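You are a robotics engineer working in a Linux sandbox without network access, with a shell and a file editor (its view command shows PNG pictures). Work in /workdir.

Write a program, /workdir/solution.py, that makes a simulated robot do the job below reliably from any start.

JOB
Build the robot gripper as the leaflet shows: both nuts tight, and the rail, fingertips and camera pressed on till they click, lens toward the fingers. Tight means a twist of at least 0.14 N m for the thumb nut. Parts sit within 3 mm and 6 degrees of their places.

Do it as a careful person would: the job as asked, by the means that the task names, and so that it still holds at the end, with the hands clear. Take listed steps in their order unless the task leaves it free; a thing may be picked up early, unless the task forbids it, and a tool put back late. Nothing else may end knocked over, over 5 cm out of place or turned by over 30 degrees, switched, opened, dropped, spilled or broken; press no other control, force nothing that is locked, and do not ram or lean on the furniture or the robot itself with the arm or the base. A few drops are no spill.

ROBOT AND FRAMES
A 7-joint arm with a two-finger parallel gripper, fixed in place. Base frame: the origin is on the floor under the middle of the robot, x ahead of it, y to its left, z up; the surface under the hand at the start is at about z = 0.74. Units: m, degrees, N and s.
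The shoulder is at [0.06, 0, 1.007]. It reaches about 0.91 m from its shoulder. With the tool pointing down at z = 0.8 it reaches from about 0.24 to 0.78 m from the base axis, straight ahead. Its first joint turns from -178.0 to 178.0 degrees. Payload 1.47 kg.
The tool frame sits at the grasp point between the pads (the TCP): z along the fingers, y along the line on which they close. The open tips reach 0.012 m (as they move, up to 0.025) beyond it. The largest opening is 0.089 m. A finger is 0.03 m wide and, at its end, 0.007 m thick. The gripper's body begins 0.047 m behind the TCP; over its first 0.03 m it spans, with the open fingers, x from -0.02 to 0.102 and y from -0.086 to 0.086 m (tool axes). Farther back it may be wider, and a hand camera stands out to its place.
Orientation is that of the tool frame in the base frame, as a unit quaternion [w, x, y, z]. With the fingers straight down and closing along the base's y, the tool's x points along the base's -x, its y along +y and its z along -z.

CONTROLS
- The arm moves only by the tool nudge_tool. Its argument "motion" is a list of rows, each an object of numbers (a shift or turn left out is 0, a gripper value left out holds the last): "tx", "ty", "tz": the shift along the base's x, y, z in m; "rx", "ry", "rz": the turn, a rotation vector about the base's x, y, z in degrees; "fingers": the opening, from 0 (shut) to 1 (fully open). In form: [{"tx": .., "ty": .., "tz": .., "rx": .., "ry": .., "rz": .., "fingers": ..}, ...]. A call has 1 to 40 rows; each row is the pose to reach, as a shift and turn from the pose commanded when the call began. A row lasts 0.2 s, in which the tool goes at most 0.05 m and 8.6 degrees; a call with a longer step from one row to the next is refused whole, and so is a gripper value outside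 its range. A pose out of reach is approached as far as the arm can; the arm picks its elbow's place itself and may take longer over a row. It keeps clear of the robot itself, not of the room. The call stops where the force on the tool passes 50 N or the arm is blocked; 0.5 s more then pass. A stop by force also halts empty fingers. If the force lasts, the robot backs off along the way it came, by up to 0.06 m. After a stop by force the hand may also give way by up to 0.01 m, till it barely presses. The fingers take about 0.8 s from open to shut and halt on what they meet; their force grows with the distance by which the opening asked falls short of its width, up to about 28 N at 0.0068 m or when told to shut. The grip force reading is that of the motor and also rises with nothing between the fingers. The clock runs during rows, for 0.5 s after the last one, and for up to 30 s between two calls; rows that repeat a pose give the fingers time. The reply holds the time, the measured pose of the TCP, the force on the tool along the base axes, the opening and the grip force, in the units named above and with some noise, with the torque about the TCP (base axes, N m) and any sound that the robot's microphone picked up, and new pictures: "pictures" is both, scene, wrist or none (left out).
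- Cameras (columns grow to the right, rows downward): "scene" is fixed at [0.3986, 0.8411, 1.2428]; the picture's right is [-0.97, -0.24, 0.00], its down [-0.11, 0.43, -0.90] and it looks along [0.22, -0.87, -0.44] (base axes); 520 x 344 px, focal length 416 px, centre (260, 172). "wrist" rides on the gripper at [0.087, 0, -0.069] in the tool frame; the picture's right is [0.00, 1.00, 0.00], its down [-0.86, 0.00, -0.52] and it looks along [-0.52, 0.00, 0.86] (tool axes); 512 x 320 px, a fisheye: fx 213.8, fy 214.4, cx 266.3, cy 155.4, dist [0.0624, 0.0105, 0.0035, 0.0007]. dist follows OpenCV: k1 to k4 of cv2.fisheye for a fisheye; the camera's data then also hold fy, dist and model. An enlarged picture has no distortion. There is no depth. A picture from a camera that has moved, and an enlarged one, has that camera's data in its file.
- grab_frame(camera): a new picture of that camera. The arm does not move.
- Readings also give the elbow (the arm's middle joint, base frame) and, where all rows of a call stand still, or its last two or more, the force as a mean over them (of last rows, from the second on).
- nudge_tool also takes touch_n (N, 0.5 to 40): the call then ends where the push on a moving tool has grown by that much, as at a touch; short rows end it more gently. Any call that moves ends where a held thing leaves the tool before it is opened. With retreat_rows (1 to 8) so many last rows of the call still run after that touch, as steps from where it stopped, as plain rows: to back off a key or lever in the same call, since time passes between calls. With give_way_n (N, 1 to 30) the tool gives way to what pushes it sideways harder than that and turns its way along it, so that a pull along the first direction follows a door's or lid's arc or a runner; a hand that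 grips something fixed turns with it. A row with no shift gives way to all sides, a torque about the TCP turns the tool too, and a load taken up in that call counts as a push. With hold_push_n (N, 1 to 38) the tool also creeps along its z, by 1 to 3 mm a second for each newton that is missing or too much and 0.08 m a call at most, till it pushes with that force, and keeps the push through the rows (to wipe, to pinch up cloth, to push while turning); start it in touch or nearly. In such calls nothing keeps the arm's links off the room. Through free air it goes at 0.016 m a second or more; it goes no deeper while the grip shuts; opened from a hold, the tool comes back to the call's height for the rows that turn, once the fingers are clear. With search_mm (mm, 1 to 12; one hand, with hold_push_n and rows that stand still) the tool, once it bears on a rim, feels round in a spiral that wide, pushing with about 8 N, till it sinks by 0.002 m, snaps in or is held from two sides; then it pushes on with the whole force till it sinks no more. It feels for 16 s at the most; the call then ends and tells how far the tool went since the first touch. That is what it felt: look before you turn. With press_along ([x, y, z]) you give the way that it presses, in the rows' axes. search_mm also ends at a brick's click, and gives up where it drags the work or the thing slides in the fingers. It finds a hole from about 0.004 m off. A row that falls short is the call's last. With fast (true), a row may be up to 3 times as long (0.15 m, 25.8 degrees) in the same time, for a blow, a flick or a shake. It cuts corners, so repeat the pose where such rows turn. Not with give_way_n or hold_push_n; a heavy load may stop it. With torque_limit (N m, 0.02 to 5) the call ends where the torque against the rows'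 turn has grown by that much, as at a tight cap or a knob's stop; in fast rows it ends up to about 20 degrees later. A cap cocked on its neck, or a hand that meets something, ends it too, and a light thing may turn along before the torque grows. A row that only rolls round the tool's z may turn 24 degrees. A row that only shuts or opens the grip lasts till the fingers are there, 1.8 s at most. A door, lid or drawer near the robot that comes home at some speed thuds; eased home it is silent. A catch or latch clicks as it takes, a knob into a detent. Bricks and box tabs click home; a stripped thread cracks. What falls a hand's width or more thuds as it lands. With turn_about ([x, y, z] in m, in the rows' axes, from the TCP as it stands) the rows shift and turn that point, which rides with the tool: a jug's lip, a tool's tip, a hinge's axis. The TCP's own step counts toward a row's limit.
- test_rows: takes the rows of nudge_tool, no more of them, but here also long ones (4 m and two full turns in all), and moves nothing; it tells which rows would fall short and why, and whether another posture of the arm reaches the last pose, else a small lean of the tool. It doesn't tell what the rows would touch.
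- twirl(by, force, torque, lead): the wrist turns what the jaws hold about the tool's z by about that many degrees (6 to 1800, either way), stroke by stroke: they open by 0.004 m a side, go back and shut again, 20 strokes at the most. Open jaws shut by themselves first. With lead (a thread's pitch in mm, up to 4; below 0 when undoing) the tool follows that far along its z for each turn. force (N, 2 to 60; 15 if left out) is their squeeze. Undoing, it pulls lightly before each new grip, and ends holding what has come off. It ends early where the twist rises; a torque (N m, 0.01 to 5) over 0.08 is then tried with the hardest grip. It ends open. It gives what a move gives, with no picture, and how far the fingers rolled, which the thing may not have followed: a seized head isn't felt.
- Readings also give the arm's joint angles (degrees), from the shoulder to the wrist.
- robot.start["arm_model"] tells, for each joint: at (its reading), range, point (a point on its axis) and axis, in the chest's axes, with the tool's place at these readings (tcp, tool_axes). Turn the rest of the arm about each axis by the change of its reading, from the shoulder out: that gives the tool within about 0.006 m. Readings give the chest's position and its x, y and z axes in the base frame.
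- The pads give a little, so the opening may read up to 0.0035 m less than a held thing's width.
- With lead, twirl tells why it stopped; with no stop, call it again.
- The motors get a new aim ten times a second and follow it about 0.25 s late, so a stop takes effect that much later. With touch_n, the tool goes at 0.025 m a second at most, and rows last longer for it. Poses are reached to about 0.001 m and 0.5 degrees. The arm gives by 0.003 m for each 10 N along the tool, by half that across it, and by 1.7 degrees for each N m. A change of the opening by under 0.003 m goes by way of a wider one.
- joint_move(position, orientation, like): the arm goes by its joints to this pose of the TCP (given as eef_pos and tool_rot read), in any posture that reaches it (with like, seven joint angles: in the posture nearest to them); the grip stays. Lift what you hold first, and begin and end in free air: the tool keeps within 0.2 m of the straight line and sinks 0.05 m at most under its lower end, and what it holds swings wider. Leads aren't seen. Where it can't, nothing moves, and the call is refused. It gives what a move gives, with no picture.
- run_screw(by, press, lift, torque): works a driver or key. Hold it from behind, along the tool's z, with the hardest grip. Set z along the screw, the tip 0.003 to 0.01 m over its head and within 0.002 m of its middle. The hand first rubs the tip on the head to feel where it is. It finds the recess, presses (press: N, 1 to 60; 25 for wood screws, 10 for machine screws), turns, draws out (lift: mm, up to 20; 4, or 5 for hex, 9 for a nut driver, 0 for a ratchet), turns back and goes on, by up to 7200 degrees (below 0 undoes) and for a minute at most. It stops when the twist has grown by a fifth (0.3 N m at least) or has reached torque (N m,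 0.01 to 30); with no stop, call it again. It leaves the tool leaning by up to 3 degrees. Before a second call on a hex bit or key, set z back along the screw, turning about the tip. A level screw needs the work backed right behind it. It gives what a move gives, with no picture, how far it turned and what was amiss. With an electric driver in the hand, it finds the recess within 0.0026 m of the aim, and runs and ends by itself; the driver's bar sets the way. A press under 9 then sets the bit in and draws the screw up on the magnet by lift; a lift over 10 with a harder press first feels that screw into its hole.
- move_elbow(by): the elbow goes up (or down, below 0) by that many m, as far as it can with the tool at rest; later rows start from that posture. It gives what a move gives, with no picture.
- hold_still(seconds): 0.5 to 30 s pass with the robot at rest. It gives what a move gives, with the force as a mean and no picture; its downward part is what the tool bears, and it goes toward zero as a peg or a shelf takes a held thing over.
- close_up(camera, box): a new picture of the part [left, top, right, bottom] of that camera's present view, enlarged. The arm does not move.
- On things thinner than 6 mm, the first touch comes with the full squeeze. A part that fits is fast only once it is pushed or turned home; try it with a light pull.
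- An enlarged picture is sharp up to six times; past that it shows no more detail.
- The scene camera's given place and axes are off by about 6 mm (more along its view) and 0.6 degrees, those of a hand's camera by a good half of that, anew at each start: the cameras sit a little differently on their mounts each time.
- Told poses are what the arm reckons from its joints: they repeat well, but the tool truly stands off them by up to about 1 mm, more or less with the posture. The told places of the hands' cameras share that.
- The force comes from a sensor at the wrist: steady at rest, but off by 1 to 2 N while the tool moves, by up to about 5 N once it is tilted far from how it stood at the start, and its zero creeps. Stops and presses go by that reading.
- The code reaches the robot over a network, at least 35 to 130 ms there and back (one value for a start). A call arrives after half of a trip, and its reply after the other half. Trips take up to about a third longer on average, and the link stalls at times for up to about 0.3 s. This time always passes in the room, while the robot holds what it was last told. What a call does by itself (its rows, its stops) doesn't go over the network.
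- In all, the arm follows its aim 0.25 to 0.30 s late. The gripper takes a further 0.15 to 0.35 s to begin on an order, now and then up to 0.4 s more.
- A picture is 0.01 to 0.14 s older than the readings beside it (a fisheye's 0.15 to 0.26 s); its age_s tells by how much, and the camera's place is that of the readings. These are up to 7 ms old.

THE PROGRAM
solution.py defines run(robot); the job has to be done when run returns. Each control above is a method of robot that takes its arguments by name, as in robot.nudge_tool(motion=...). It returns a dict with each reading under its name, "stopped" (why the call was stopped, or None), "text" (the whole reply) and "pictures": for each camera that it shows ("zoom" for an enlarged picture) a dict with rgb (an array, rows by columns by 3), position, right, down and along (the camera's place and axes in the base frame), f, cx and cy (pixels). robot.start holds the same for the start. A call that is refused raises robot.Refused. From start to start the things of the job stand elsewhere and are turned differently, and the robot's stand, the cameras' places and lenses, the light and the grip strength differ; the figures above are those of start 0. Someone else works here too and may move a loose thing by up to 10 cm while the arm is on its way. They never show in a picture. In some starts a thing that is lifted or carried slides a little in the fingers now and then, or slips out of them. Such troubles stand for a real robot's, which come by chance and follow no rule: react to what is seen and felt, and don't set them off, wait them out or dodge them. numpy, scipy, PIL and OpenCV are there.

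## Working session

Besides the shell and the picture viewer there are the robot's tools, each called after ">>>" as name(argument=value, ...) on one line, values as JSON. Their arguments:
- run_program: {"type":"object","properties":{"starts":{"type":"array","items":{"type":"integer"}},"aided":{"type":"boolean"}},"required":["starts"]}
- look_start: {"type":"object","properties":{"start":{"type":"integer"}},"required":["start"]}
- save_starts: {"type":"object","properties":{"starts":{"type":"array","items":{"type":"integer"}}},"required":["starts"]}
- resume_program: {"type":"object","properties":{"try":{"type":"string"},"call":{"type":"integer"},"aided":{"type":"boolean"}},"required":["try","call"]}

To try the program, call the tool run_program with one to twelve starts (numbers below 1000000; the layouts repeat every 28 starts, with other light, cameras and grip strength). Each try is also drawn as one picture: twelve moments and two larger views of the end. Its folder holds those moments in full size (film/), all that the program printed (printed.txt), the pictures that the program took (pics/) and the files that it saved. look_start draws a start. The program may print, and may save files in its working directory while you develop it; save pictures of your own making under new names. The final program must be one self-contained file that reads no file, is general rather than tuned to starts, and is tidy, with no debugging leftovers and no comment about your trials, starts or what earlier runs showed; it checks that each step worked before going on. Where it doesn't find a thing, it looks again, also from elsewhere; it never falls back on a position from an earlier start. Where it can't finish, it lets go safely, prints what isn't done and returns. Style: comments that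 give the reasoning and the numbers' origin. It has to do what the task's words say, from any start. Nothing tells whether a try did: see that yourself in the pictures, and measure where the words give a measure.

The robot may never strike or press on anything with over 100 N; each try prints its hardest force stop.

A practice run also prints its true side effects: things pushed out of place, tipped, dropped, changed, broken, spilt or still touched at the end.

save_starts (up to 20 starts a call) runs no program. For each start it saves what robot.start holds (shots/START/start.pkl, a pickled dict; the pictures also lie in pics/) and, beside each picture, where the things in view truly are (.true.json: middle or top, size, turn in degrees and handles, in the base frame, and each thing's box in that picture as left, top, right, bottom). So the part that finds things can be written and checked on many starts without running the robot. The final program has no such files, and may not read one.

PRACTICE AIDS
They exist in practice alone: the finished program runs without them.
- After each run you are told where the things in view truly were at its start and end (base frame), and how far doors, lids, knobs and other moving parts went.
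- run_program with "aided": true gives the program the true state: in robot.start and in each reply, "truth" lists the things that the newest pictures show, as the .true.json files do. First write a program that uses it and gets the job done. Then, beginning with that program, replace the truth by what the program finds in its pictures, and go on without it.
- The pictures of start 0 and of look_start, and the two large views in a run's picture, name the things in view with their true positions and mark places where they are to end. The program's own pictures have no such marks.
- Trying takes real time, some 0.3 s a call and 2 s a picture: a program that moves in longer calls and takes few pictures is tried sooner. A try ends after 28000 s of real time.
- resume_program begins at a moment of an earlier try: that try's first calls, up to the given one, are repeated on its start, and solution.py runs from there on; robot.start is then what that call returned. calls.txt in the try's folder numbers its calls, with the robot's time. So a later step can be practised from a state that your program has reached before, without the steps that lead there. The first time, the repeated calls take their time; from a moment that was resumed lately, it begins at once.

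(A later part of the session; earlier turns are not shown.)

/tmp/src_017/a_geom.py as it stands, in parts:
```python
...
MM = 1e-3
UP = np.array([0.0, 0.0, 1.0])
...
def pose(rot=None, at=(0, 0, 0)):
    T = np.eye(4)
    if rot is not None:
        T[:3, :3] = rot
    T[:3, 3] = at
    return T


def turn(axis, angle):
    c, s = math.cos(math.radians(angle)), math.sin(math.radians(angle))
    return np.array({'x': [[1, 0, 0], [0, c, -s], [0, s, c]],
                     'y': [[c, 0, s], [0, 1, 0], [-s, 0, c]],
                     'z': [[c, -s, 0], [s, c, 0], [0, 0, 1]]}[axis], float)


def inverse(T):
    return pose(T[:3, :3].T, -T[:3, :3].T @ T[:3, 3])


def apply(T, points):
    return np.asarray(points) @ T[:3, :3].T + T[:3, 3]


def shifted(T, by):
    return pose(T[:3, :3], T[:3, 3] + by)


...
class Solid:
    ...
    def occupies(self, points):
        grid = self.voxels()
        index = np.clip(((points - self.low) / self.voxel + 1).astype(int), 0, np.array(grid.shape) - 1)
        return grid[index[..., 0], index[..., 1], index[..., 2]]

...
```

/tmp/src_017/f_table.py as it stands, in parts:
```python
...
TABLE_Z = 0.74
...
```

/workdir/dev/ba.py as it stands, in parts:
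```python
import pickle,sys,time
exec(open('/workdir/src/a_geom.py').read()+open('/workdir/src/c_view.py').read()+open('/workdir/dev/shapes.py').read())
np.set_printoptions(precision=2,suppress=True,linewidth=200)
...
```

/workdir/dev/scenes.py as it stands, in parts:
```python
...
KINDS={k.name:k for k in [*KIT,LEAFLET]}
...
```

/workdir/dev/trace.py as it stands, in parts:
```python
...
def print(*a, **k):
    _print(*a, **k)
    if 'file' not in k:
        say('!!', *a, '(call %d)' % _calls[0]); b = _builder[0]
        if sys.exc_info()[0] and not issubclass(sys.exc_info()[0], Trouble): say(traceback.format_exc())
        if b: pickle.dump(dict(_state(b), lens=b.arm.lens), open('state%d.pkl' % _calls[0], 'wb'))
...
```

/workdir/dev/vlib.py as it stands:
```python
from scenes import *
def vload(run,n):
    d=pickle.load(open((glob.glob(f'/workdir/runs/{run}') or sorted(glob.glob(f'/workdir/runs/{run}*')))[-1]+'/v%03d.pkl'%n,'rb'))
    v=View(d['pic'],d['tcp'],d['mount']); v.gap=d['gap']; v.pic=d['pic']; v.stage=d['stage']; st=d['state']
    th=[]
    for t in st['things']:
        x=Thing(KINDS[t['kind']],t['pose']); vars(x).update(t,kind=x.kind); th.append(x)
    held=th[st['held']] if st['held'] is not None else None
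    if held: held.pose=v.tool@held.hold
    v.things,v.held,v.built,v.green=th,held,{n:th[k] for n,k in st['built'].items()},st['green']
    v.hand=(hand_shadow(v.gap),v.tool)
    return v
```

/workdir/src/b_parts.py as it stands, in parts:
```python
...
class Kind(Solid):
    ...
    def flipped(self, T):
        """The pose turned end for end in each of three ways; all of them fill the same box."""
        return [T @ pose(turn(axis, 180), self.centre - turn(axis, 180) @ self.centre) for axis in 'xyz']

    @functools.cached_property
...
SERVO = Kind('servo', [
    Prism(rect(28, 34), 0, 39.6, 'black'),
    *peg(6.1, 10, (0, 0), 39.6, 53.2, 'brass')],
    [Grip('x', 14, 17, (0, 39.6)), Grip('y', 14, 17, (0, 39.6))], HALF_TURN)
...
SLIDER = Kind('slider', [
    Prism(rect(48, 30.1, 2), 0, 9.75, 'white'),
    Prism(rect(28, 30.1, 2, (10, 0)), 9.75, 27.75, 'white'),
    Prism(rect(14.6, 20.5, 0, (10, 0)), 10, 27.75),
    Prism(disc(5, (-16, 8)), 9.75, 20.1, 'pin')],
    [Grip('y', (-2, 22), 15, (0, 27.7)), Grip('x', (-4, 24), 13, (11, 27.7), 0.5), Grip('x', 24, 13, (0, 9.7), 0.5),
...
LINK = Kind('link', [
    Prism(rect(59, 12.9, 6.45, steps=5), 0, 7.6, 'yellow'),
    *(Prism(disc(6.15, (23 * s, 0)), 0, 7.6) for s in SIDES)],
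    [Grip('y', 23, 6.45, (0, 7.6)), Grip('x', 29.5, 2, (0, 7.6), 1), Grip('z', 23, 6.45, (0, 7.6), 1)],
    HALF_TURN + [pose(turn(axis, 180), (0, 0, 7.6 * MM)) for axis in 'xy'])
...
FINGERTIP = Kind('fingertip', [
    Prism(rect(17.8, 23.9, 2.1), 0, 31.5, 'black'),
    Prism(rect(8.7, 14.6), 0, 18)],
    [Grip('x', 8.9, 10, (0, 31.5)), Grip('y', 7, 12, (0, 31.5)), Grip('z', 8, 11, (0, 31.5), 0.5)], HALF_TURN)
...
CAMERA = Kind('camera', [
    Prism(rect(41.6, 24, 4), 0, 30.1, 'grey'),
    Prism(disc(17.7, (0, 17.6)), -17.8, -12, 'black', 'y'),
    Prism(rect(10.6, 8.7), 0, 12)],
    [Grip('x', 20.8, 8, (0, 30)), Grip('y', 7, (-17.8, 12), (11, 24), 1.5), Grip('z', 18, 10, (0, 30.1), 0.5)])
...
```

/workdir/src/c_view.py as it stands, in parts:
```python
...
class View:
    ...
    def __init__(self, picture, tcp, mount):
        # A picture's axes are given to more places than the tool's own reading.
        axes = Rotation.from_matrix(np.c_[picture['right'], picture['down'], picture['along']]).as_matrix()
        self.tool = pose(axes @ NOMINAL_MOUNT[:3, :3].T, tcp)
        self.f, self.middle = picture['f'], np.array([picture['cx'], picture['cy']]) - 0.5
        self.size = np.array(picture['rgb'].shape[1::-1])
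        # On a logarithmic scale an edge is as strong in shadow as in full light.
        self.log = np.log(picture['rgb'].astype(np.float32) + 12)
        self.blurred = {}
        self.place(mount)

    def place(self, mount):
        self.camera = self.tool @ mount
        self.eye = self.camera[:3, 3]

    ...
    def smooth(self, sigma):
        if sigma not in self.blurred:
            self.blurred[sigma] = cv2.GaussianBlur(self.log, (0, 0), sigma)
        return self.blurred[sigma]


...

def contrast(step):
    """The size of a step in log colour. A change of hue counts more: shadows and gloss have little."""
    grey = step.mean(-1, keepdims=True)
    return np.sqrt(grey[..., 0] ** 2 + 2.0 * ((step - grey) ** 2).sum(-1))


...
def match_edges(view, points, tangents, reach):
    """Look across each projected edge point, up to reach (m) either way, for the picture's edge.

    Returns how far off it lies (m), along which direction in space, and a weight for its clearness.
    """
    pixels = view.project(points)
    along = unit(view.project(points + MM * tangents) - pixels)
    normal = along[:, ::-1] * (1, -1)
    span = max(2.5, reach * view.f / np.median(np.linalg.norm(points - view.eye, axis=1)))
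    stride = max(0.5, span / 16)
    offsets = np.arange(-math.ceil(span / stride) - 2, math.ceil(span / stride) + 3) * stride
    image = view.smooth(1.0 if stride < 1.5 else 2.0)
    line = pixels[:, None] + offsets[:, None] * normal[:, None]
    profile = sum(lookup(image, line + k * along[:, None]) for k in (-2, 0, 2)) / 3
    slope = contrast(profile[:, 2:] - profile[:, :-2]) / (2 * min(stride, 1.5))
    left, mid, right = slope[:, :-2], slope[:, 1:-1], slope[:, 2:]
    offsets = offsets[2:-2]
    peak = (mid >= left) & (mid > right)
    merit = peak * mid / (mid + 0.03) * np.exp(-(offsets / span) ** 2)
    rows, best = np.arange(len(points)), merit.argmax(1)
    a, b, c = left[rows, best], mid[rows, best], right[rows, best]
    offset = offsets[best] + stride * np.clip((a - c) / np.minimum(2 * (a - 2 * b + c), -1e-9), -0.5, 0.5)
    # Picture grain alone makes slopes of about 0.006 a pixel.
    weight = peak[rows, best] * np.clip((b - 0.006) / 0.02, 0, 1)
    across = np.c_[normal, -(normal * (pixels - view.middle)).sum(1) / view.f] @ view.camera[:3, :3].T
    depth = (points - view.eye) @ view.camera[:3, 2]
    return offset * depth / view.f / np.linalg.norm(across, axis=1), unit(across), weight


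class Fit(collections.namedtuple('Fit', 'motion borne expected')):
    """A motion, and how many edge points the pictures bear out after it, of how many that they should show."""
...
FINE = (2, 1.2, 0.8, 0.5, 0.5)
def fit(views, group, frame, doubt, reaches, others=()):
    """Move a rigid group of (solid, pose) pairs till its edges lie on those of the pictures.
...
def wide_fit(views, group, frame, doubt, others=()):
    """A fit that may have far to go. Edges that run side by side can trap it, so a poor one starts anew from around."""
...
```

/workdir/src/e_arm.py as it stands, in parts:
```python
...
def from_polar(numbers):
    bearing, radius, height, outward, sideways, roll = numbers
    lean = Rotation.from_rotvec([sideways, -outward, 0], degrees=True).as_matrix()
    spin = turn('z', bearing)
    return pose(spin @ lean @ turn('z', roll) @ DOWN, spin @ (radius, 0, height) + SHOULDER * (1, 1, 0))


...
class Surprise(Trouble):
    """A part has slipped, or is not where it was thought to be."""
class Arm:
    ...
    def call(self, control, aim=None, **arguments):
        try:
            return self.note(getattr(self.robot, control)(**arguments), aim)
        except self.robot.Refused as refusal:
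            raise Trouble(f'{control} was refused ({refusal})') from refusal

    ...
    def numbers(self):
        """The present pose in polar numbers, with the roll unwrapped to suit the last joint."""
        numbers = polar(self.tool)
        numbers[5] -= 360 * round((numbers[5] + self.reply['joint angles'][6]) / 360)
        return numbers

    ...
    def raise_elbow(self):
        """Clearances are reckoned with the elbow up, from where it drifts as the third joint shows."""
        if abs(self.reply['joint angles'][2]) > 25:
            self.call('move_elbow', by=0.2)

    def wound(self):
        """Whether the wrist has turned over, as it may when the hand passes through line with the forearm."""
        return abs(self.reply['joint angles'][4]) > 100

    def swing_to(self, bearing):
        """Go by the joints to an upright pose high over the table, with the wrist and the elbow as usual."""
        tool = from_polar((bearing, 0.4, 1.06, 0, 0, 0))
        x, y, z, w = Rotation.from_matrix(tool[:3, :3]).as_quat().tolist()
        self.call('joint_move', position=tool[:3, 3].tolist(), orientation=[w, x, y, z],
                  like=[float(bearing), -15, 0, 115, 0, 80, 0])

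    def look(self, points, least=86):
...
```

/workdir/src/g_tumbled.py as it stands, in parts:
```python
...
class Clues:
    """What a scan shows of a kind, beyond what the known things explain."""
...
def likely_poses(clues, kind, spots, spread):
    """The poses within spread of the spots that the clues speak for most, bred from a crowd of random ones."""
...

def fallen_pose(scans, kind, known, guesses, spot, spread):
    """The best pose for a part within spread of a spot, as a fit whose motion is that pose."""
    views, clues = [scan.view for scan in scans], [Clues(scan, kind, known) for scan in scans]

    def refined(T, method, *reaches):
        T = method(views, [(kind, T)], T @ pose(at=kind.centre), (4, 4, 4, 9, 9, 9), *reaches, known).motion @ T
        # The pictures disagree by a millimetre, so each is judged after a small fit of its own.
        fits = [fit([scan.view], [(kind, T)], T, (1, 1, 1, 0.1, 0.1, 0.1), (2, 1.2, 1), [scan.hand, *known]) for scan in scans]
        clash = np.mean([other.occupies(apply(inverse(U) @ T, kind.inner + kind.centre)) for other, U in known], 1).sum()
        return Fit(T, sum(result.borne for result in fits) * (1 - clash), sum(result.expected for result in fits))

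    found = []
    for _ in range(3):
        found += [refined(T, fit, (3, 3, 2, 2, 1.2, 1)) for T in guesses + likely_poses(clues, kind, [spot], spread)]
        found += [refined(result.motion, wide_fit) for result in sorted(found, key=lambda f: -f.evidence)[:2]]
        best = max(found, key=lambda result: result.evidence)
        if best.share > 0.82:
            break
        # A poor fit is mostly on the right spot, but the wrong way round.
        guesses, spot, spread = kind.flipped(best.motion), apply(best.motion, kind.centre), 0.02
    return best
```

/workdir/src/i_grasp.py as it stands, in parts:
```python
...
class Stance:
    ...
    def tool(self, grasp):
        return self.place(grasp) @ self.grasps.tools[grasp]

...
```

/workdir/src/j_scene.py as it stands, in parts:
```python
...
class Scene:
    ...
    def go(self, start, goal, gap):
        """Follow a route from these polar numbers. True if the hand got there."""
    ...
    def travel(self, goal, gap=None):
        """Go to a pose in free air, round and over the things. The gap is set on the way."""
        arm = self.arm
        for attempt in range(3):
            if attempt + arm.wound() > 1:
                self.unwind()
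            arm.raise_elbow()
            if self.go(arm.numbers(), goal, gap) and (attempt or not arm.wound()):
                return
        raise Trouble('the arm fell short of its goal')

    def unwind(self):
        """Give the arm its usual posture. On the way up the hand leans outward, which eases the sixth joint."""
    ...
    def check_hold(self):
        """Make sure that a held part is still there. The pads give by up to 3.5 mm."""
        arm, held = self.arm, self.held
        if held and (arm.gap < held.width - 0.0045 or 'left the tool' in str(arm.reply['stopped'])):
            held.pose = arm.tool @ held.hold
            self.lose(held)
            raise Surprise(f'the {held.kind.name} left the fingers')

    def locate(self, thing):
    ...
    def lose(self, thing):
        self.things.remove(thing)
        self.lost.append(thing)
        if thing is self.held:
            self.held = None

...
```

View /tmp/a.png

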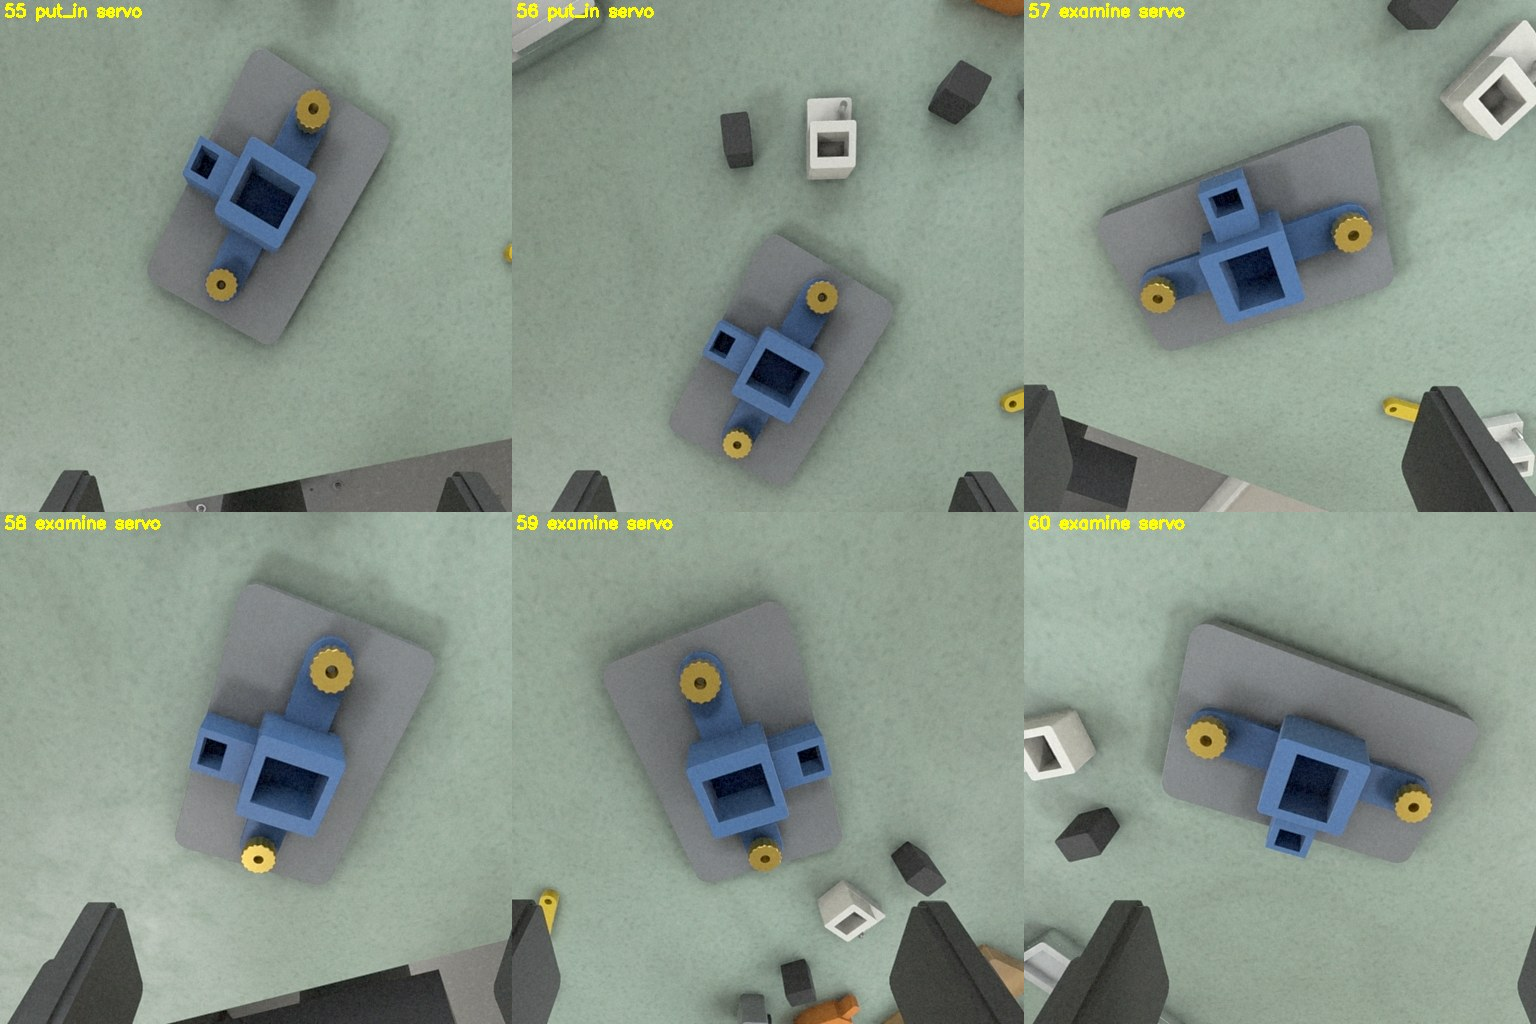

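```bash
cd /workdir && cat src/f_table.py; grep -v "     j \[" runs/019_start18/trace.txt | sed -n '368,418p' | cut -c1-170; cd dev; python - <<'E'
from vlib import *
for run in ['019_start18','017_start29','017_start32','017_start33','017_start35','017_start39','017_start48','017_start51','017_start52','016_start0','016_start2']:
    rows=[]
    for n in range(14,60,3):
        try: v=vload(run,n)
        except Exception: continue
        im=v.smooth(1.0); 
        p=(im[:-4]+im[2:-2]+im[4:])/3
        s=contrast(p[:,2:]-p[:,:-2])/2
        br=np.exp(v.smooth(2.0)[2:-2,1:-1].mean(-1))-12
        rows.append(np.c_[br.ravel(),s.ravel()][::7])
    r=np.vstack(rows)
    print(run[-7:],' '.join('%d:%.4f'%(a,np.median(r[(r[:,0]>a*.85)&(r[:,0]<a*1.15),1])) if ((r[:,0]>a*.85)&(r[:,0]<a*1.15)).sum()>100 else '-' for a in (10,18,28,40,60,90,130,180)))
E
```

```text
# ---------------------------------------------------------------------------
# The table's outline
# ---------------------------------------------------------------------------

TABLE_Z = 0.74


def hue(log):
    """Two numbers for the colour of log RGB values, free of brightness: red and blue against green."""
    return log[..., ::2] - log[..., 1:2]


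def commonest(hues):
    """The densest spot among the hues, found by shifting a shrinking window."""
    middle = np.median(hues, 0)
    for width in (0.2, 0.1, 0.06, 0.04, 0.04):
        weight = np.exp(-((hues - middle) ** 2).sum(1) / (2 * width ** 2)) + 1e-12
        middle = weight @ hues / weight.sum()
    return middle


def table_outline(pictures):
    """The table's corners, from where both start pictures show its colour on the table's plane."""
    cell = 0.01
    x, y = np.meshgrid(np.arange(-0.1, 1.3, cell), np.arange(-1.2, 1.2, cell), indexing='ij')
    plane = np.stack([x, y, np.full_like(x, TABLE_Z)], -1)
    ahead = (x > 0.3) & (np.hypot(x, y) < 0.7)
    table = np.zeros(x.shape, np.uint8)
    for picture in pictures.values():
        local = (plane - picture['position']) @ np.c_[picture['right'], picture['down'], picture['along']]
        if 'dist' in picture:
            pixels = fisheye_pixels(picture, local)
        else:
            pixels = local[..., :2] / np.maximum(local[..., 2:], 0.01) * picture['f'] + (picture['cx'], picture['cy'])
        rgb = lookup(cv2.GaussianBlur(picture['rgb'].astype(np.float32), (0, 0), 1), pixels)
        shown = ((pixels > 0) & (pixels < picture['rgb'].shape[1::-1])).all(-1) & (rgb.mean(-1) > 35)
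        hues = hue(np.log(rgb + 12))
        # The table is green, so it is among the greener half of what lies ahead.
        near = hues[shown & ahead]
        own = commonest(near[near.sum(1) <= np.median(near.sum(1))])
        table |= cv2.morphologyEx((shown & (np.linalg.norm(hues - own, axis=-1) < 0.07)).astype(np.uint8),
                                  cv2.MORPH_OPEN, np.ones((5, 5)))
    count, labels = cv2.connectedComponents(table)
    largest = 1 + np.bincount(labels.ravel(), minlength=count)[1:].argmax()
    return cv2.boxPoints(cv2.minAreaRect(plane[labels == largest][:, :2].astype(np.float32))).astype(float)


class Table:
    """The work surface. Walls may stand at any of its edges but the robot's."""

    def __init__(self, pictures):
        corners = table_outline(pictures)
        mids = (corners + np.roll(corners, -1, 0)) / 2
        self.normals = unit(mids - corners.mean(0))
        self.offsets = (self.normals * mids).sum(1)
        self.walled = self.normals @ SHOULDER[:2] < self.offsets

    def inside(self, points, walls_only=False):
        """How far within the table's edges the points lie."""
        depth = self.offsets - np.asarray(points)[..., :2] @ self.normals.T
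        return (depth[..., self.walled] if walls_only else depth).min(-1)

    def widen(self, points):
        """Take in points where closer pictures showed the table: glare may have hidden some of it."""
        self.offsets = np.maximum(self.offsets, np.percentile(points @ self.normals.T, 99.8, axis=0))
  detect(1 scans): new ['servo r0.33 z767 up[ 0.  0. -1.]']; missing []
  #296 t918 11r d[ 43.4  -3.3 -97.7] f1.00  -> went[ 43.8  -4.  -98.6] z879.7 F[ 0.3 -0.3 -0.3] gap88.8
  #298 t920 move_elbow by=0.2 -> went[-0.1  0.3  0. ] z879.7 F[ 0.4 -0.7  0. ] gap88.8
  #299 t923 12r d[  3.1 -49.1   0.7] f1.00  -> went[  2.5 -49.3   1.1] z880.8 F[ 0.6 -0.5 -0.5] gap88.8
  #301 t928 23r d[-52.7  46.   -0.1] f1.00  -> went[-52.2  46.6   0.5] z881.3 F[ 0.5 -0.8 -0.4] gap88.8
  #303 t935 32r d[  3.5 -49.5  -0.2] f1.00  -> went[  3.5 -49.8  -0.3] z881.0 F[ 0.7 -0.5  0. ] gap88.8
  examine servo reach 0.04 v45-48: share 1.0 at [ 339.99 -179.96  766.6 ] up [-0.  0. -1.] flat
 inspect all
  #305 t945 21r d[136.1  93.5 -16.5] f1.00  -> went[136.3  93.9 -16.9] z864.1 F[ 0.5 -0.4 -0.2] gap88.8
  wide v49 build: share 0.92 n706 d[-0.4 -0.3 -0.4] r[-0. -0. -0.]
  fit v49 foot: share 0.92 n220 d[ 0. -0. -0.] r[ 0. -0.  0.]
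  fit v49 housing: share 0.95 n353 d[-0.  0.  0.] r[-0.  -0.  -0.1]
== servo  try 4 (call 306) cpu 41
 take servo cost22.8 w34 lean45 tcp[-20.16  -0.    -0.36]
  #307 t951 12r d[-62.4 -97.2 -31.6] f0.48  -> went[-62.2 -97.8 -31.5] z832.6 F[ 0.  -0.4 -0.9] gap42.8
  wide v50 servo: share 0.87 n108 d[-0.  2. -0.] r[ 0.   0.  -0.2]
  #309 t955 14r d[-32.   18.6 -38.9] touch_n=4 -> went[-33.2  19.  -39.5] z793.1 F[-0.4 -0.2 -1.1] gap42.8
  #310 t957 1r d[0. 0. 0.] f0.00  -> went[ 0.4 -0.2  0.3] z793.4 F[-0.1 -0.4 -0.6] gap33.9
 set_down  
  #311 t961 20r d[-17.6  37.9  -5.7]  -> went[-17.9  37.9  -6. ] z787.4 F[ 1.5 -1.1 -0.7] gap33.9
  fit v51 servo: share 0.97 n77 d[0.5 0.  0.2] r[ 0.  -2.6  0.1]
  wide v51 servo: share 0.97 n77 d[0.2 0.1 0.5] r[ 0.2 -1.8  0.3]
  #313 t965 14r d[  0.2   1.  -11.7] touch_n=3 -> went[  1.2   0.6 -10.9] z776.5 F[ 1.9 -0.9 -1.1] gap33.9
  #314 t966 19r d[ -0.1   0.1 -11.1] touch_n=2 -> went[-0.1  0.5 -0.5] z776.0 F[ 1.7 -0.9 -0.6] gap33.9 STOP row 3: touch
  #315 t967 1r d[0. 0. 0.] f0.48  -> went[0. 0. 0.] z776.0 F[ 1.5 -0.9 -0.9] gap43.1
  #316 t968 3r d[ 1.3 25.9 23.5]  -> went[ 1.4 25.7 23.5] z799.5 F[ 1.5 -0.9 -0.3] gap43.1
== servo  try 5 (call 316) cpu 45
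 take servo cost12.3 w34 lean40 tcp[-21.5    0.    37.84]
  #317 t973 14r d[  -5.3 -100.2   18.1] f0.48  -> went[  -5.6 -100.3   17.9] z817.4 F[-0.8 -0.4 -0.3] gap43.1
  wide v52 servo: share 0.98 n139 d[ 0.7  0.7 -0. ] r[ 0.  -0.   0.2]
  #319 t977 14r d[  2.4  34.6 -42.1] touch_n=4 -> went[  2.7  35.  -42.3] z775.1 F[-0.7 -0.5 -0.1] gap43.1
  #320 t978 1r d[0. 0. 0.] f0.00  -> went[-0.1  0.   0. ] z775.1 F[-0.4 -0.5  0.1] gap33.9
 set_down  
  #321 t984 25r d[-19.    2.2  16.4]  -> went[-18.8   1.6  16.4] z791.5 F[-0.1 -0.9 -0.7] gap33.9
  fit v53 servo: share 1.00 n98 d[0.3 0.1 0.3] r[-0.1  0.2 -0.1]
  wide v53 servo: share 1.00 n98 d[-0.4  0.1  1.1] r[ 0.   0.  -0.1]
  #323 t986 6r d[ -0.4   0.  -11. ] touch_n=3 -> went[ -1.    0.6 -10.6] z780.9 F[ 0.3 -0.5 -0.7] gap33.9
  #324 t987 19r d[  0.1  -0.  -11.1] touch_n=2 -> went[ 0.3 -0.1 -1.4] z779.5 F[ 0.3 -0.7  0.4] gap33.9 STOP row 5: touch
  #325 t989 1r d[0. 0. 0.] f0.48  -> went[0.1 0.1 0. ] z779.5 F[ 0.2 -0.9  0.1] gap43.1
  #326 t990 3r d[-23.6 -12.2  22.6]  -> went[-24.  -12.8  22.4] z801.9 F[ 0.1 -0.8 -0.1] gap43.1
== servo  try 6 (call 326) cpu 47
 take servo cost-1.6 w28 lean0 tcp[-0.   -0.   56.57]
  #327 t993 move_elbow by=0.2 -> went[ 0.2  0.2 -0.1] z801.8 F[ 0.4 -0.7  0.4] gap43.1
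  #328 t997 16r d[43.  22.2 49.8] f0.42  -> went[43.1 22.5 50.3] z852.1 F[ 0.5 -0.6 -0.2] gap36.7
  wide v54 servo: share 0.99 n187 d[ 0.2 -0.1  0. ] r[-0.  -0.   0.5]
  #330 t1000 14r d[ -0.    0.2 -55.1] touch_n=4 -> went[  0.3   0.3 -55.5] z796.6 F[ 0.5 -0.6 -0.2] gap36.7
  #331 t1002 1r d[0. 0. 0.] f0.00  -> went[0.2 0.  0.1] z796.7 F[ 0.6 -0.6 -0.2] gap28.0
 put_in servo 
  #332 t1006 20r d[133.   90.1  61.1]  -> went[132.   90.3  61.9] z858.6 F[-0.7 -1.8  1.7] gap5.9
!! At the servo: the servo left the fingers. (call 332)
  #333 t1009 11r d[-119.6   27.   120. ] f1.00  -> went[-119.6   26.6  119.6] z978.2 F[ 0.8 -0.6 -0.2] gap88.8 {'heard': 'thud, thud, thud'}
start18 10:0.0346 18:0.0254 28:0.0166 40:0.0131 60:0.0108 90:0.0071 130:0.0050 180:0.0037
start29 10:0.0186 18:0.0173 28:0.0122 40:0.0068 60:0.0062 90:0.0048 130:0.0035 180:0.0027
start32 10:0.0267 18:0.0283 28:0.0207 40:0.0135 60:0.0105 90:0.0069 130:0.0043 180:0.0036
start33 10:0.0305 18:0.0236 28:0.0190 40:0.0136 60:0.0108 90:0.0074 130:0.0048 180:0.0037
start35 10:0.0236 18:0.0210 28:0.0122 40:0.0090 60:0.0079 90:0.0051 130:0.0034 180:0.0026
start39 10:0.0312 18:0.0240 28:0.0172 40:0.0159 60:0.0097 90:0.0073 130:0.0048 180:0.0039
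start48 10:0.0123 18:0.0191 28:0.0083 40:0.0059 60:0.0052 90:0.0036 130:0.0026 180:0.0025
start51 10:0.0183 18:0.0140 28:0.0098 40:0.0082 60:0.0065 90:0.0042 130:0.0032 180:0.0027
start52 10:0.0158 18:0.0192 28:0.0143 40:0.0060 60:0.0068 90:0.0043 130:0.0027 180:0.0026
_start0 10:0.0151 18:0.0134 28:0.0088 40:0.0080 60:0.0050 90:0.0042 130:0.0027 180:0.0025
_start2 10:0.0207 18:0.0110 28:0.0080 40:0.0084 60:0.0059 90:0.0040 130:0.0029 180:0.0023
```

```bash
cd /workdir
cp -r src /tmp/src_before8; cat dev/lib.py dev/scenes.py | head -80; cat dev/t_fallplan.py dev/tum.sh dev/tum_sheet.py; ls /tmp/tumpose* | wc -l; cat src/d_hand.py
```

```text
import glob,os,pickle,sys,time
os.environ['OMP_NUM_THREADS']='1'
def load(g,upto='z'):
    for f in sorted(glob.glob('/workdir/src/*.py')):
        if os.path.basename(f)[0]<=upto: exec(compile(open(f).read(),f,'exec'),g)
    g['np'].set_printoptions(precision=2,suppress=True,linewidth=200)
from t_fit import *
import json
KINDS={k.name:k for k in [*KIT,LEAFLET]}
class FakeArm: pass
def scene_of(s):
    """A scene from a saved survey if there is one, else from the truth."""
    pics=pickle.load(open(f'/workdir/shots/{s}/start.pkl','rb'))['pictures']
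    sc=Scene(FakeArm(),pics)
    fs=sorted(glob.glob(f'/workdir/runs/*_start{s}/scene.pkl'))
    if fs:
        d=pickle.load(open(fs[-1],'rb')); vars(sc.table).update(d['table'])
        sc.things=[Thing(KINDS[n],T) for n,T in d['things']]
    else:
        for t in truth(s):
            if t['name'] in NAMES: sc.things.append(Thing(*true_pose(t)))
        for p in sc.of(POST): sc.things.append(Thing(RACK,p.pose@inverse(POST_IN_RACK)))
    return sc,bool(fs)
if __name__=='__main__':
    for s in range(28):
        sc,real=scene_of(s); errs=[]
        if real:
            for t in truth(s):
                if t['name'] in NAMES:
                    k,T=true_pose(t); b=min(sc.of(k),key=lambda x:apart(k,x.pose,T))
                    errs.append((round(apart(k,b.pose,T)*1e3,1),round(min(angle_between(b.pose@tw,T) for tw in k.twins),1),k.name))
        r=lambda th:np.linalg.norm((th.middle-SHOULDER)[:2])
        f=sc.of(FOOT)[0]; p=sc.of(POST)[0]
        print(s,'foot r %.2f y-dir %4.0f'%(r(f),(heading(f.pose[:3,1])-heading(f.middle-SHOULDER)+90)%180-90),'post r %.3f dir %4.0f'%(r(p),heading(p.pose[:3,1])-heading(p.middle-SHOULDER)),
          'far:',' '.join('%s%.2f'%(t.kind.name[:4],r(t)) for t in sc.things if r(t)>.72 and t.kind not in(POST,RACK,LEAFLET)), (max(errs),max((e for e in errs if e[2]!='nut'),key=lambda e:e[1])) if errs else '')
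from drops import *
from slib import *
D=drops()
def setup(k):
    r,name,vs=D[k]; T,s=pickle.load(open(f'/tmp/tumpose{k}.pkl','rb'))
    if s<.75: return None
    st=pickle.load(open(f'/workdir/runs/{r}/v{vs[0]:03d}.pkl','rb'))['state']; st['lens']=None; st['lost']=[]
    pickle.dump(st,open(f'/workdir/runs/{r}/state9{k:03d}.pkl','wb')); b=sload(r,'9%03d'%k)
    th=Thing(KINDS[name],T,TILTED); b.scene.things.append(th)
    return b,th,next(x for x in STEPS if x.kind is th.kind and x.name not in b.built)
if __name__=='__main__':
  for k in [int(a) for a in sys.argv[1:]] or range(len(D)):
    x=setup(k)
    if not x: continue
    b,th,step=x; t0=time.time(); m=plan_move(b.scene,th,b.seat(step),step.lean)
    print(k,th.kind.name,'%.0fs'%(time.time()-t0),'sits' if b.sits(th,step) else '', m and 'cost%.1f lean%.0f w%.0f open%.0f %s'%(m.cost,lean_of(m.tool),m.width*1e3,m.opening*1e3,'stop' if m.stop is not None else 'seat'),flush=True)
(python t_tumble.py $(seq 0 2 28) > /tmp/o1 2>&1 & python t_tumble.py $(seq 1 2 28) > /tmp/o2 2>&1; wait); sort -n /tmp/o1 /tmp/o2 | awk -F'|' '{print $1 "|" $2, substr($3,index($3,"["))}'; python tum_sheet.py
import cv2,glob,numpy as np
ims=[cv2.imread(f) for f in sorted(glob.glob('/tmp/tum_*.png'))]
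while len(ims)%10: ims.append(ims[0]*0)
cv2.imwrite('/tmp/a.png',np.vstack([np.hstack(ims[i:i+10]) for i in range(0,len(ims),10)]))
29


# ---------------------------------------------------------------------------
# The hand: its shape in the tool frame (mm), and the camera's true place on it
# ---------------------------------------------------------------------------

FULL_GAP = 0.089


def tip_reach(gap):
    """How far the fingers end beyond the TCP. They swing on 55 mm links, from 25 mm shut to 12 mm open."""
    return (math.sqrt(55 ** 2 - (gap / MM / 2 - 9) ** 2) - 29.8) * MM


def hand_boxes(gap):
    """The fingers and the rest of the hand, as two lists of boxes (x, y and z ranges in mm)."""
    g, tip = gap / MM / 2, tip_reach(gap) / MM
    knuckle = 58 + 0.62 * g
    fingers = [((-16, 16), (g, g + 7), (tip - 20, tip)), ((-15, 15), (g, g + 13), (tip - 48, tip - 18))]
    linkage = [((-18, 18), (g + 2, g + 33), (tip - 70, tip - 42)), ((-9, 9), (g + 20, knuckle), (-90, -32 - 0.4 * g))]
    fingers, linkage = ([(x, sorted(np.multiply(y, s)), z) for x, y, z in boxes for s in SIDES]
                        for boxes in (fingers, linkage))
    body = [((-25, 25), (-52, 52), (-80, -47)), ((-38, 38), (-52, 52), (-150, -80)), ((-59, -35), (-25, 25), (-127, -76)),
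            ((69, 108), (-15, 15), (-99, -57)), ((35, 75), (-6, 6), (-125, -85)), ((-46, 46), (-62, 62), (-215, -150))]
    return fingers, linkage + body


class Boxes:
    """A shape made of boxes along the axes."""

    def __init__(self, boxes):
        self.low, self.high = np.moveaxis(np.array(boxes, float) * MM, -1, 0)

    def hides(self, points, eye):
        way = (eye - points)[:, None] + 1e-9
        a, b = (self.low - points[:, None]) / way, (self.high - points[:, None]) / way
        return (np.maximum(np.minimum(a, b).max(-1), 0) < np.minimum(np.maximum(a, b).min(-1), 1)).any(1)


def hand_shadow(gap):
    """What of the hand stands before its own camera, made 1 mm fatter but for the pads' faces."""
    fingers, rest = hand_boxes(gap)
    return Boxes([np.add(box, ((-1, 1), (-0.3, 1) if box[1][0] >= 0 else (-1, 0.3), (0, 0.5)))
                  for box in fingers + rest[:2]] + [rest[4]])


class FingerOutline:
    """The straight stretches of the open fingers' outline, as the hand camera sees them."""
    # From and to, for one finger: x, y from the pad's face, and z from the tip.
    LINES = (((-14.45, 0, -37), (-14.45, 0, -7)), ((-10, 0, -0.87), (10, 0, -0.87)),
             ((15.06, 2.8, -0.85), (15.06, 6.2, -0.85)), ((16.28, 6.81, -15), (16.28, 6.81, -6)))

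    def __init__(self, gap):
        ends = np.array(self.LINES) * MM + (0, gap / 2, tip_reach(gap))
        ends = np.vstack([ends * (1, s, 1) for s in SIDES])
        self.points = np.vstack([np.linspace(a, b, 10) for a, b in ends])
        self.tangents = np.repeat(unit(ends[:, 1] - ends[:, 0]), 10, 0)
        self.centre, self.radius = np.zeros(3), gap

    def facing(self, eye):
        return np.ones((2, len(self.points)), bool)

    def hides(self, points, eye):
        return np.zeros(len(points), bool)


def mount_from_fingers(views, gap):
    """The camera's true place on the tool, and how well the pictures bear it out."""
    for view in views:
        # Black-on-black edges within a finger must not distract from its outline.
        view.log = np.maximum(view.log, np.percentile(view.log, 20) + 0.25)
        view.tool = np.eye(4)
        view.place(NOMINAL_MOUNT)
    fits = [fit(views, [(FingerOutline(gap), np.eye(4))], NOMINAL_MOUNT, (4, 4, 4, 0.6, 0.6, 0.6),
                (reach, reach, 4, 3, 2, 1.5, 1, 0.6, 0.5, 0.5)) for reach in (5, 8, 12)]
    best = max(fits, key=lambda f: f.share)
    return inverse(best.motion) @ NOMINAL_MOUNT, best.share
```

```bash
cd /workdir && python - <<'E'
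import re
p='src/c_view.py'; s=open(p).read()
s=s.replace('''        self.blurred = {}
        self.place(mount)
''','''        self.blurred = {}
        self.place(mount)
        # Most of a picture is smooth, so its median slope (grey levels a pixel) is that of its grain.
        rows = self.smooth(1.0)[::4]
        self.grain = np.median(contrast(rows[:, 2:] - rows[:, :-2]) * np.exp(rows[:, 1:-1].mean(-1))) / 2
''')
s=s.replace('''    # Picture grain alone makes slopes of about 0.006 a pixel.
    weight = peak[rows, best] * np.clip((b - 0.006) / 0.02, 0, 1)
''','''    # Grain alone makes slopes of about 0.006 a pixel in full light, and on the log scale steeper ones in the dark.
    grain = np.maximum(0.006, KG * view.grain / np.exp(profile[rows, best + 2].mean(-1)))
    weight = peak[rows, best] * np.clip((b - grain) / (0.014 + grain), 0, 1)
''')
s=s.replace("def contrast(step):","KG = 1.0\ndef contrast(step):")
open(p,'w').write(s)
p='src/d_hand.py'; s=open(p).read()
s=s.replace('''        view.tool = np.eye(4)
''','''        view.tool, view.blurred = np.eye(4), {}
''')
open(p,'w').write(s)
E
head -12 dev/t_fit.py; cat > dev/t_grain.py <<'E'
from vlib import *
import t_fit
G=fit.__globals__
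def setk(k): G['KG']=k
# servo ends
for n in (17,19,28,39,52,54):
    v=vload('019_start18',n); th=[t for t in v.things if t.kind is SERVO][0]; others=[v.hand]+[(t.kind,t.pose) for t in v.things if t is not th]
    c=np.array([0,0,19.8e-3]); fl=th.pose@pose(turn('x',180),c-turn('x',180)@c); out=[]
    for k in (0,1,1.3,1.6,2):
        setk(k); r=[wide_fit([v],[(SERVO,T)],T,(3,3,3,1,1,3),others) for T in (th.pose,fl)]
        out.append(' '.join('%.2f/%.0f'%(x.share,x.evidence) for x in r))
    print(n,'%.2f'%v.grain,' | '.join(out))
rows=collections.defaultdict(list)
for run in ['017_start29','017_start32','017_start33','017_start39','017_start48','017_start51']:
    for f in sorted(glob.glob(f'/workdir/runs/{run}/v*.pkl'))[12:]:
        v=vload(run,int(f[-7:-4])); todo=[]
        if v.stage.startswith('take'):
            kind=KINDS[v.stage.split()[1]]; c=[t for t in v.things if t.kind is kind and not t.built]
            if c: todo=[('take',min(c,key=lambda t:np.linalg.norm(t.middle-v.tool[:3,3])))]
        elif v.held: todo=[('held',v.held)]
        elif v.stage.startswith('inspect'): todo=[('insp',t) for t in v.built.values() if t.kind in (SERVO,FINGERTIP,CAMERA,SLIDER,LINK)]
        for tag,th in todo:
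            others=[v.hand]+[(t.kind,t.pose) for t in v.things if t is not th]; out=[]
            for k in (0,1,1.3,1.6):
                setk(k); r=fit([v],[(th.kind,th.pose)],th.pose,(3,3,.5,.1,.1,3),(5,3,*FINE),others); out.append((r.share,r.borne,r.motion))
            if out[0][0]>.6 and out[0][1]>25: rows[tag,th.kind.name].append([o[0] for o in out]+[np.linalg.norm(apply(out[2][2],th.middle)-apply(out[0][2],th.middle))*1e3])
for k,r in sorted(rows.items()):
    r=np.array(r); print(k,len(r),'median',np.median(r,0),'min',r.min(0)[:4],'maxshift %.2f'%r[:,4].max())
E
cd dev; time python t_grain.py
```

```text
from lib import *; load(globals(),os.environ.get('UPTO','z'))
from truth import truth
NAMES={'mounting foot':FOOT,'palm housing':HOUSING,'servo motor':SERVO,'servo crank':CRANK,'finger slider':SLIDER,'drive link':LINK,'gripper finger':FINGER,'camera post':POST,'thumb nut':NUT,'slide rail':RAIL,'rubber fingertip':FINGERTIP,'wrist camera':CAMERA}
def true_pose(t):
    k=NAMES[t['name']]; R=turn('z',t['yaw'])@k.usual[:3,:3]; T=pose(R,np.array(t['centre'])-R@k.centre)
    T[2,3]+=t['foot_top_z'][0]-apply(T,k.corners)[:,2].min(); return k,T
def draw(im,v,group,others=(),col=(255,0,255),r=10):
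    if group:
        for u in v.project(seen_edges(v,group,np.eye(4),others)[0]): cv2.circle(im,tuple((u*16).astype(int)),r,col,-1,cv2.LINE_AA,4)
def img(pic): return (255*(pic['rgb'][:,:,::-1]/255.)**.7).astype(np.uint8).copy()
def sheet(ims,n=4,f='/tmp/a.png',scale=1):
    ims=list(ims)
17 0.85 0.96/71 0.88/55 | 0.82/50 0.90/57 | 0.78/44 0.95/64 | 0.82/49 0.94/63 | 0.76/41 0.91/58
19 0.83 0.88/60 0.94/60 | 0.72/41 0.91/56 | 0.66/30 0.88/52 | 0.61/20 0.81/34 | 0.56/9 0.80/33
28 0.82 0.96/87 1.00/73 | 0.80/58 1.00/73 | 0.77/52 1.00/73 | 0.76/50 1.00/73 | 0.76/50 1.00/72
39 0.82 0.94/84 1.00/73 | 0.79/55 1.00/73 | 0.77/51 1.00/73 | 0.76/50 1.00/73 | 0.76/50 1.00/72
52 0.82 0.99/69 1.00/49 | 0.99/69 1.00/49 | 0.99/69 1.00/49 | 0.98/68 1.00/49 | 0.98/68 1.00/49
54 0.84 0.99/93 1.00/72 | 0.99/93 1.00/72 | 0.99/93 1.00/72 | 0.99/93 1.00/72 | 0.99/93 1.00/71
('held', 'camera') 5 median [0.93 0.9  0.9  0.9  0.01] min [0.89 0.89 0.88 0.87] maxshift 0.09
('held', 'crank') 6 median [0.93 0.92 0.92 0.92 0.01] min [0.72 0.71 0.7  0.69] maxshift 0.03
('held', 'finger') 22 median [0.94 0.94 0.94 0.93 0.01] min [0.76 0.79 0.83 0.85] maxshift 2.02
('held', 'fingertip') 13 median [1.   1.   0.99 0.99 0.02] min [0.98 0.98 0.98 0.97] maxshift 0.07
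('held', 'housing') 3 median [0.98 0.97 0.97 0.97 0.  ] min [0.98 0.97 0.97 0.97] maxshift 0.01
('held', 'link') 12 median [0.99 0.99 0.99 0.99 0.  ] min [0.95 0.95 0.95 0.95] maxshift 0.06
('held', 'nut') 51 median [0.95 0.95 0.95 0.96 0.  ] min [0.86 0.86 0.86 0.85] maxshift 0.18
('held', 'post') 14 median [1.   1.   1.   0.99 0.  ] min [0.96 0.96 0.96 0.95] maxshift 0.02
('held', 'rail') 5 median [0.91 0.9  0.9  0.9  0.  ] min [0.85 0.85 0.85 0.86] maxshift 0.01
('held', 'servo') 6 median [0.99 0.99 0.99 0.99 0.  ] min [0.98 0.98 0.97 0.95] maxshift 0.00
('held', 'slider') 11 median [0.96 0.96 0.96 0.96 0.  ] min [0.85 0.85 0.84 0.83] maxshift 0.02
('insp', 'camera') 9 median [0.95 0.95 0.95 0.95 0.  ] min [0.68 0.65 0.61 0.59] maxshift 0.66
('insp', 'fingertip') 34 median [1. 1. 1. 1. 0.] min [0.65 0.65 0.65 0.64] maxshift 0.14
('insp', 'link') 111 median [0.92 0.92 0.92 0.92 0.  ] min [0.65 0.65 0.65 0.65] maxshift 0.22
('insp', 'servo') 73 median [0.88 0.88 0.88 0.87 0.01] min [0.6 0.6 0.6 0.6] maxshift 0.41
('insp', 'slider') 109 median [0.9  0.9  0.9  0.9  0.01] min [0.66 0.66 0.67 0.65] maxshift 0.13
('take', 'camera') 7 median [0.97 0.97 0.96 0.96 0.01] min [0.76 0.76 0.75 0.75] maxshift 0.01
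('take', 'crank') 5 median [0.96 0.96 0.95 0.96 0.01] min [0.95 0.95 0.95 0.94] maxshift 0.03
('take', 'finger') 17 median [0.94 0.95 0.94 0.94 0.01] min [0.83 0.83 0.83 0.83] maxshift 0.06
('take', 'fingertip') 11 median [1.   1.   1.   1.   0.01] min [1. 1. 1. 1.] maxshift 0.01
('take', 'housing') 3 median [0.99 0.98 0.98 0.98 0.  ] min [0.99 0.98 0.98 0.98] maxshift 0.00
('take', 'link') 12 median [0.99 0.99 0.99 0.99 0.  ] min [0.77 0.73 0.74 0.73] maxshift 0.07
('take', 'nut') 31 median [0.89 0.9  0.9  0.9  0.  ] min [0.84 0.84 0.84 0.84] maxshift 0.06
('take', 'post') 12 median [1.   1.   1.   0.99 0.  ] min [0.98 0.97 0.97 0.97] maxshift 0.01
('take', 'rail') 6 median [0.88 0.88 0.89 0.88 0.  ] min [0.7 0.7 0.7 0.7] maxshift 0.01
('take', 'servo') 6 median [1.   1.   0.99 0.99 0.  ] min [0.98 0.97 0.96 0.95] maxshift 0.01
('take', 'slider') 13 median [0.96 0.96 0.96 0.96 0.  ] min [0.93 0.93 0.92 0.92] maxshift 0.00
real	0m29.004s
user	0m26.404s
sys	0m0.373s
```

```bash
cd /workdir && python - <<'E'
def sub(p,*pairs):
    s=open(p).read()
    for a,b in pairs:
        assert s.count(a)==1,(p,a,s.count(a)); s=s.replace(a,b)
    open(p,'w').write(s)
sub('src/c_view.py',("KG = 1.0\n",""),("KG * view.grain","1.3 * view.grain"))
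sub('src/b_parts.py',('''        """The pose turned end for end in each of three ways; all of them fill the same box."""
        return [T @ pose(turn(axis, 180), self.centre - turn(axis, 180) @ self.centre) for axis in 'xyz']
''','''        """The pose turned end for end in each of three ways, with the bulk in the same place and on the same floor."""
        poses = [T @ pose(turn(axis, 180), self.weight_at - turn(axis, 180) @ self.weight_at) for axis in 'xyz']
        floor = apply(T, self.corners)[:, 2].min()
        return [shifted(U, (floor - apply(U, self.corners)[:, 2].min()) * UP) for U in poses]
'''))
s=open('src/g_tumbled.py').read(); i=s.index('def fallen_pose')
s=s[:i]+'''def fallen_pose(scans, kind, known, guesses, spot, spread):
    """The best pose for a part within spread of a spot, as a fit whose motion is that pose."""
    views, clues = [scan.view for scan in scans], [Clues(scan, kind, known) for scan in scans]

    def solid(points):
        return np.any([points[:, 2] < TABLE_Z, *(other.occupies(apply(inverse(U), points)) for other, U in known)], 0)

    def refined(T, method, *reaches):
        T = method(views, [(kind, T)], T @ pose(at=kind.centre), (4, 4, 4, 9, 9, 9), *reaches, known).motion @ T
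        # The pictures disagree by a millimetre, so each is judged after a small fit of its own.
        fits = [fit([scan.view], [(kind, T)], T, (1, 1, 1, 0.1, 0.1, 0.1), (2, 1.2, 1), [scan.hand, *known])
                for scan in scans]
        # A part neither lies within other things nor floats over them, and a few edges prove nothing.
        clash = solid(apply(T, kind.inner + kind.centre) + MM * UP).mean()
        borne = sum(result.borne for result in fits) * (1 - clash)
        floats = not any(solid(apply(T, kind.points) - drop * UP).any() for drop in (2 * MM, 5 * MM))
        return Fit(T, borne * (0.8 if floats else 1), 12 + sum(result.expected for result in fits))

    def best():
        return max(found, key=lambda result: result.evidence)

    found = []
    for _ in range(3):
        found += [refined(T, fit, (3, 3, 2, 2, 1.2, 1)) for T in guesses + likely_poses(clues, kind, [spot], spread)]
        found += [refined(result.motion, wide_fit) for result in sorted(found, key=lambda f: -f.evidence)[:2]]
        # A part's two ends may differ by no more than a shaft or a socket.
        found += [refined(T, wide_fit) for T in kind.flipped(best().motion)]
        if best().share > 0.8:
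            break
        # A poor fit is mostly on the right spot, but the wrong way round.
        guesses, spot, spread = [], apply(best().motion, kind.centre), 0.02
    return best()
'''
open('src/g_tumbled.py','w').write(s)
sub('src/e_arm.py',('''        return abs(self.reply['joint angles'][4]) > 100
''','''        return abs(self.reply['joint angles'][4]) > 90 and self.reply['joint angles'][5] < 0
'''),('''        tool = from_polar((bearing, 0.4, 1.06, 0, 0, 0))
        x, y, z, w = Rotation.from_matrix(tool[:3, :3]).as_quat().tolist()
        self.call('joint_move', position=tool[:3, 3].tolist(), orientation=[w, x, y, z],
                  like=[float(bearing), -15, 0, 115, 0, 80, 0])
''','''        for lean, roll in itertools.product((0, 40), (0, 90, -90)):
            tool = from_polar((bearing, 0.4 + lean / 400, 1.06, lean, 0, roll))
            x, y, z, w = Rotation.from_matrix(tool[:3, :3]).as_quat().tolist()
            with contextlib.suppress(Trouble):
                return self.call('joint_move', position=tool[:3, 3].tolist(), orientation=[w, x, y, z],
                                 like=[float(bearing), -15, 0, 115, 0, 80 - lean, -roll])
'''),('''"""Go by the joints to an upright pose high over the table, with the wrist and the elbow as usual."""''',
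'''"""Go by the joints to a pose high over the table, with wrist and elbow as usual: the first that isn't refused."""'''))
sub('src/j_scene.py',('''        for attempt in range(3):
            if attempt + arm.wound() > 1:
                self.unwind()
            arm.raise_elbow()
            if self.go(arm.numbers(), goal, gap) and (attempt or not arm.wound()):
                return
''','''        for attempt in range(3):
            # A wound wrist still serves for most poses, so a held part is spared the long way while it does.
            if attempt == 2 or (arm.wound() and (attempt or not self.held)):
                self.unwind()
            arm.raise_elbow()
            if self.go(arm.numbers(), goal, gap):
                return
'''),('''            held.pose = arm.tool @ held.hold
            self.lose(held)
            raise Surprise(f'the {held.kind.name} left the fingers')
''','''            # A part that hangs on by its shaft or a pin has slid down by about 12 mm, and must not be dropped.
            if arm.gap > 0.003:
                held.hold, held.width = shifted(held.hold, -0.012 * arm.tool[2, :3]), arm.gap
                held.strayed = True
                raise Surprise(f'the {held.kind.name} slid in the fingers')
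            held.pose = arm.tool @ held.hold
            self.lose(held)
            raise Surprise(f'the {held.kind.name} left the fingers')
'''))
E
sed -n 1,30p src/a_geom.py; grep -h "left the" runs/01[5-8]*/trace.txt | grep "#" | sed -E 's/.*(gap[0-9.]+).*/\1/' | sort | uniq -c;  grep -h -B1 "left the fingers" runs/01[5-8]*/trace.txt | grep "#" | grep -v "left the tool" | cut -c1-150
```

```text
import collections
import functools
import itertools
import math
import re

import cv2
import numpy as np
from scipy.spatial import ConvexHull
from scipy.spatial.transform import Rotation

MM = 1e-3
UP = np.array([0.0, 0.0, 1.0])


# ---------------------------------------------------------------------------
# Rigid motions. A pose is a 4 x 4 matrix, in metres; angles are in degrees.
# ---------------------------------------------------------------------------

def pose(rot=None, at=(0, 0, 0)):
    T = np.eye(4)
    if rot is not None:
        T[:3, :3] = rot
    T[:3, 3] = at
    return T


def turn(axis, angle):
    c, s = math.cos(math.radians(angle)), math.sin(math.radians(angle))
    return np.array({'x': [[1, 0, 0], [0, c, -s], [0, s, c]],
     23 gap0.0
```

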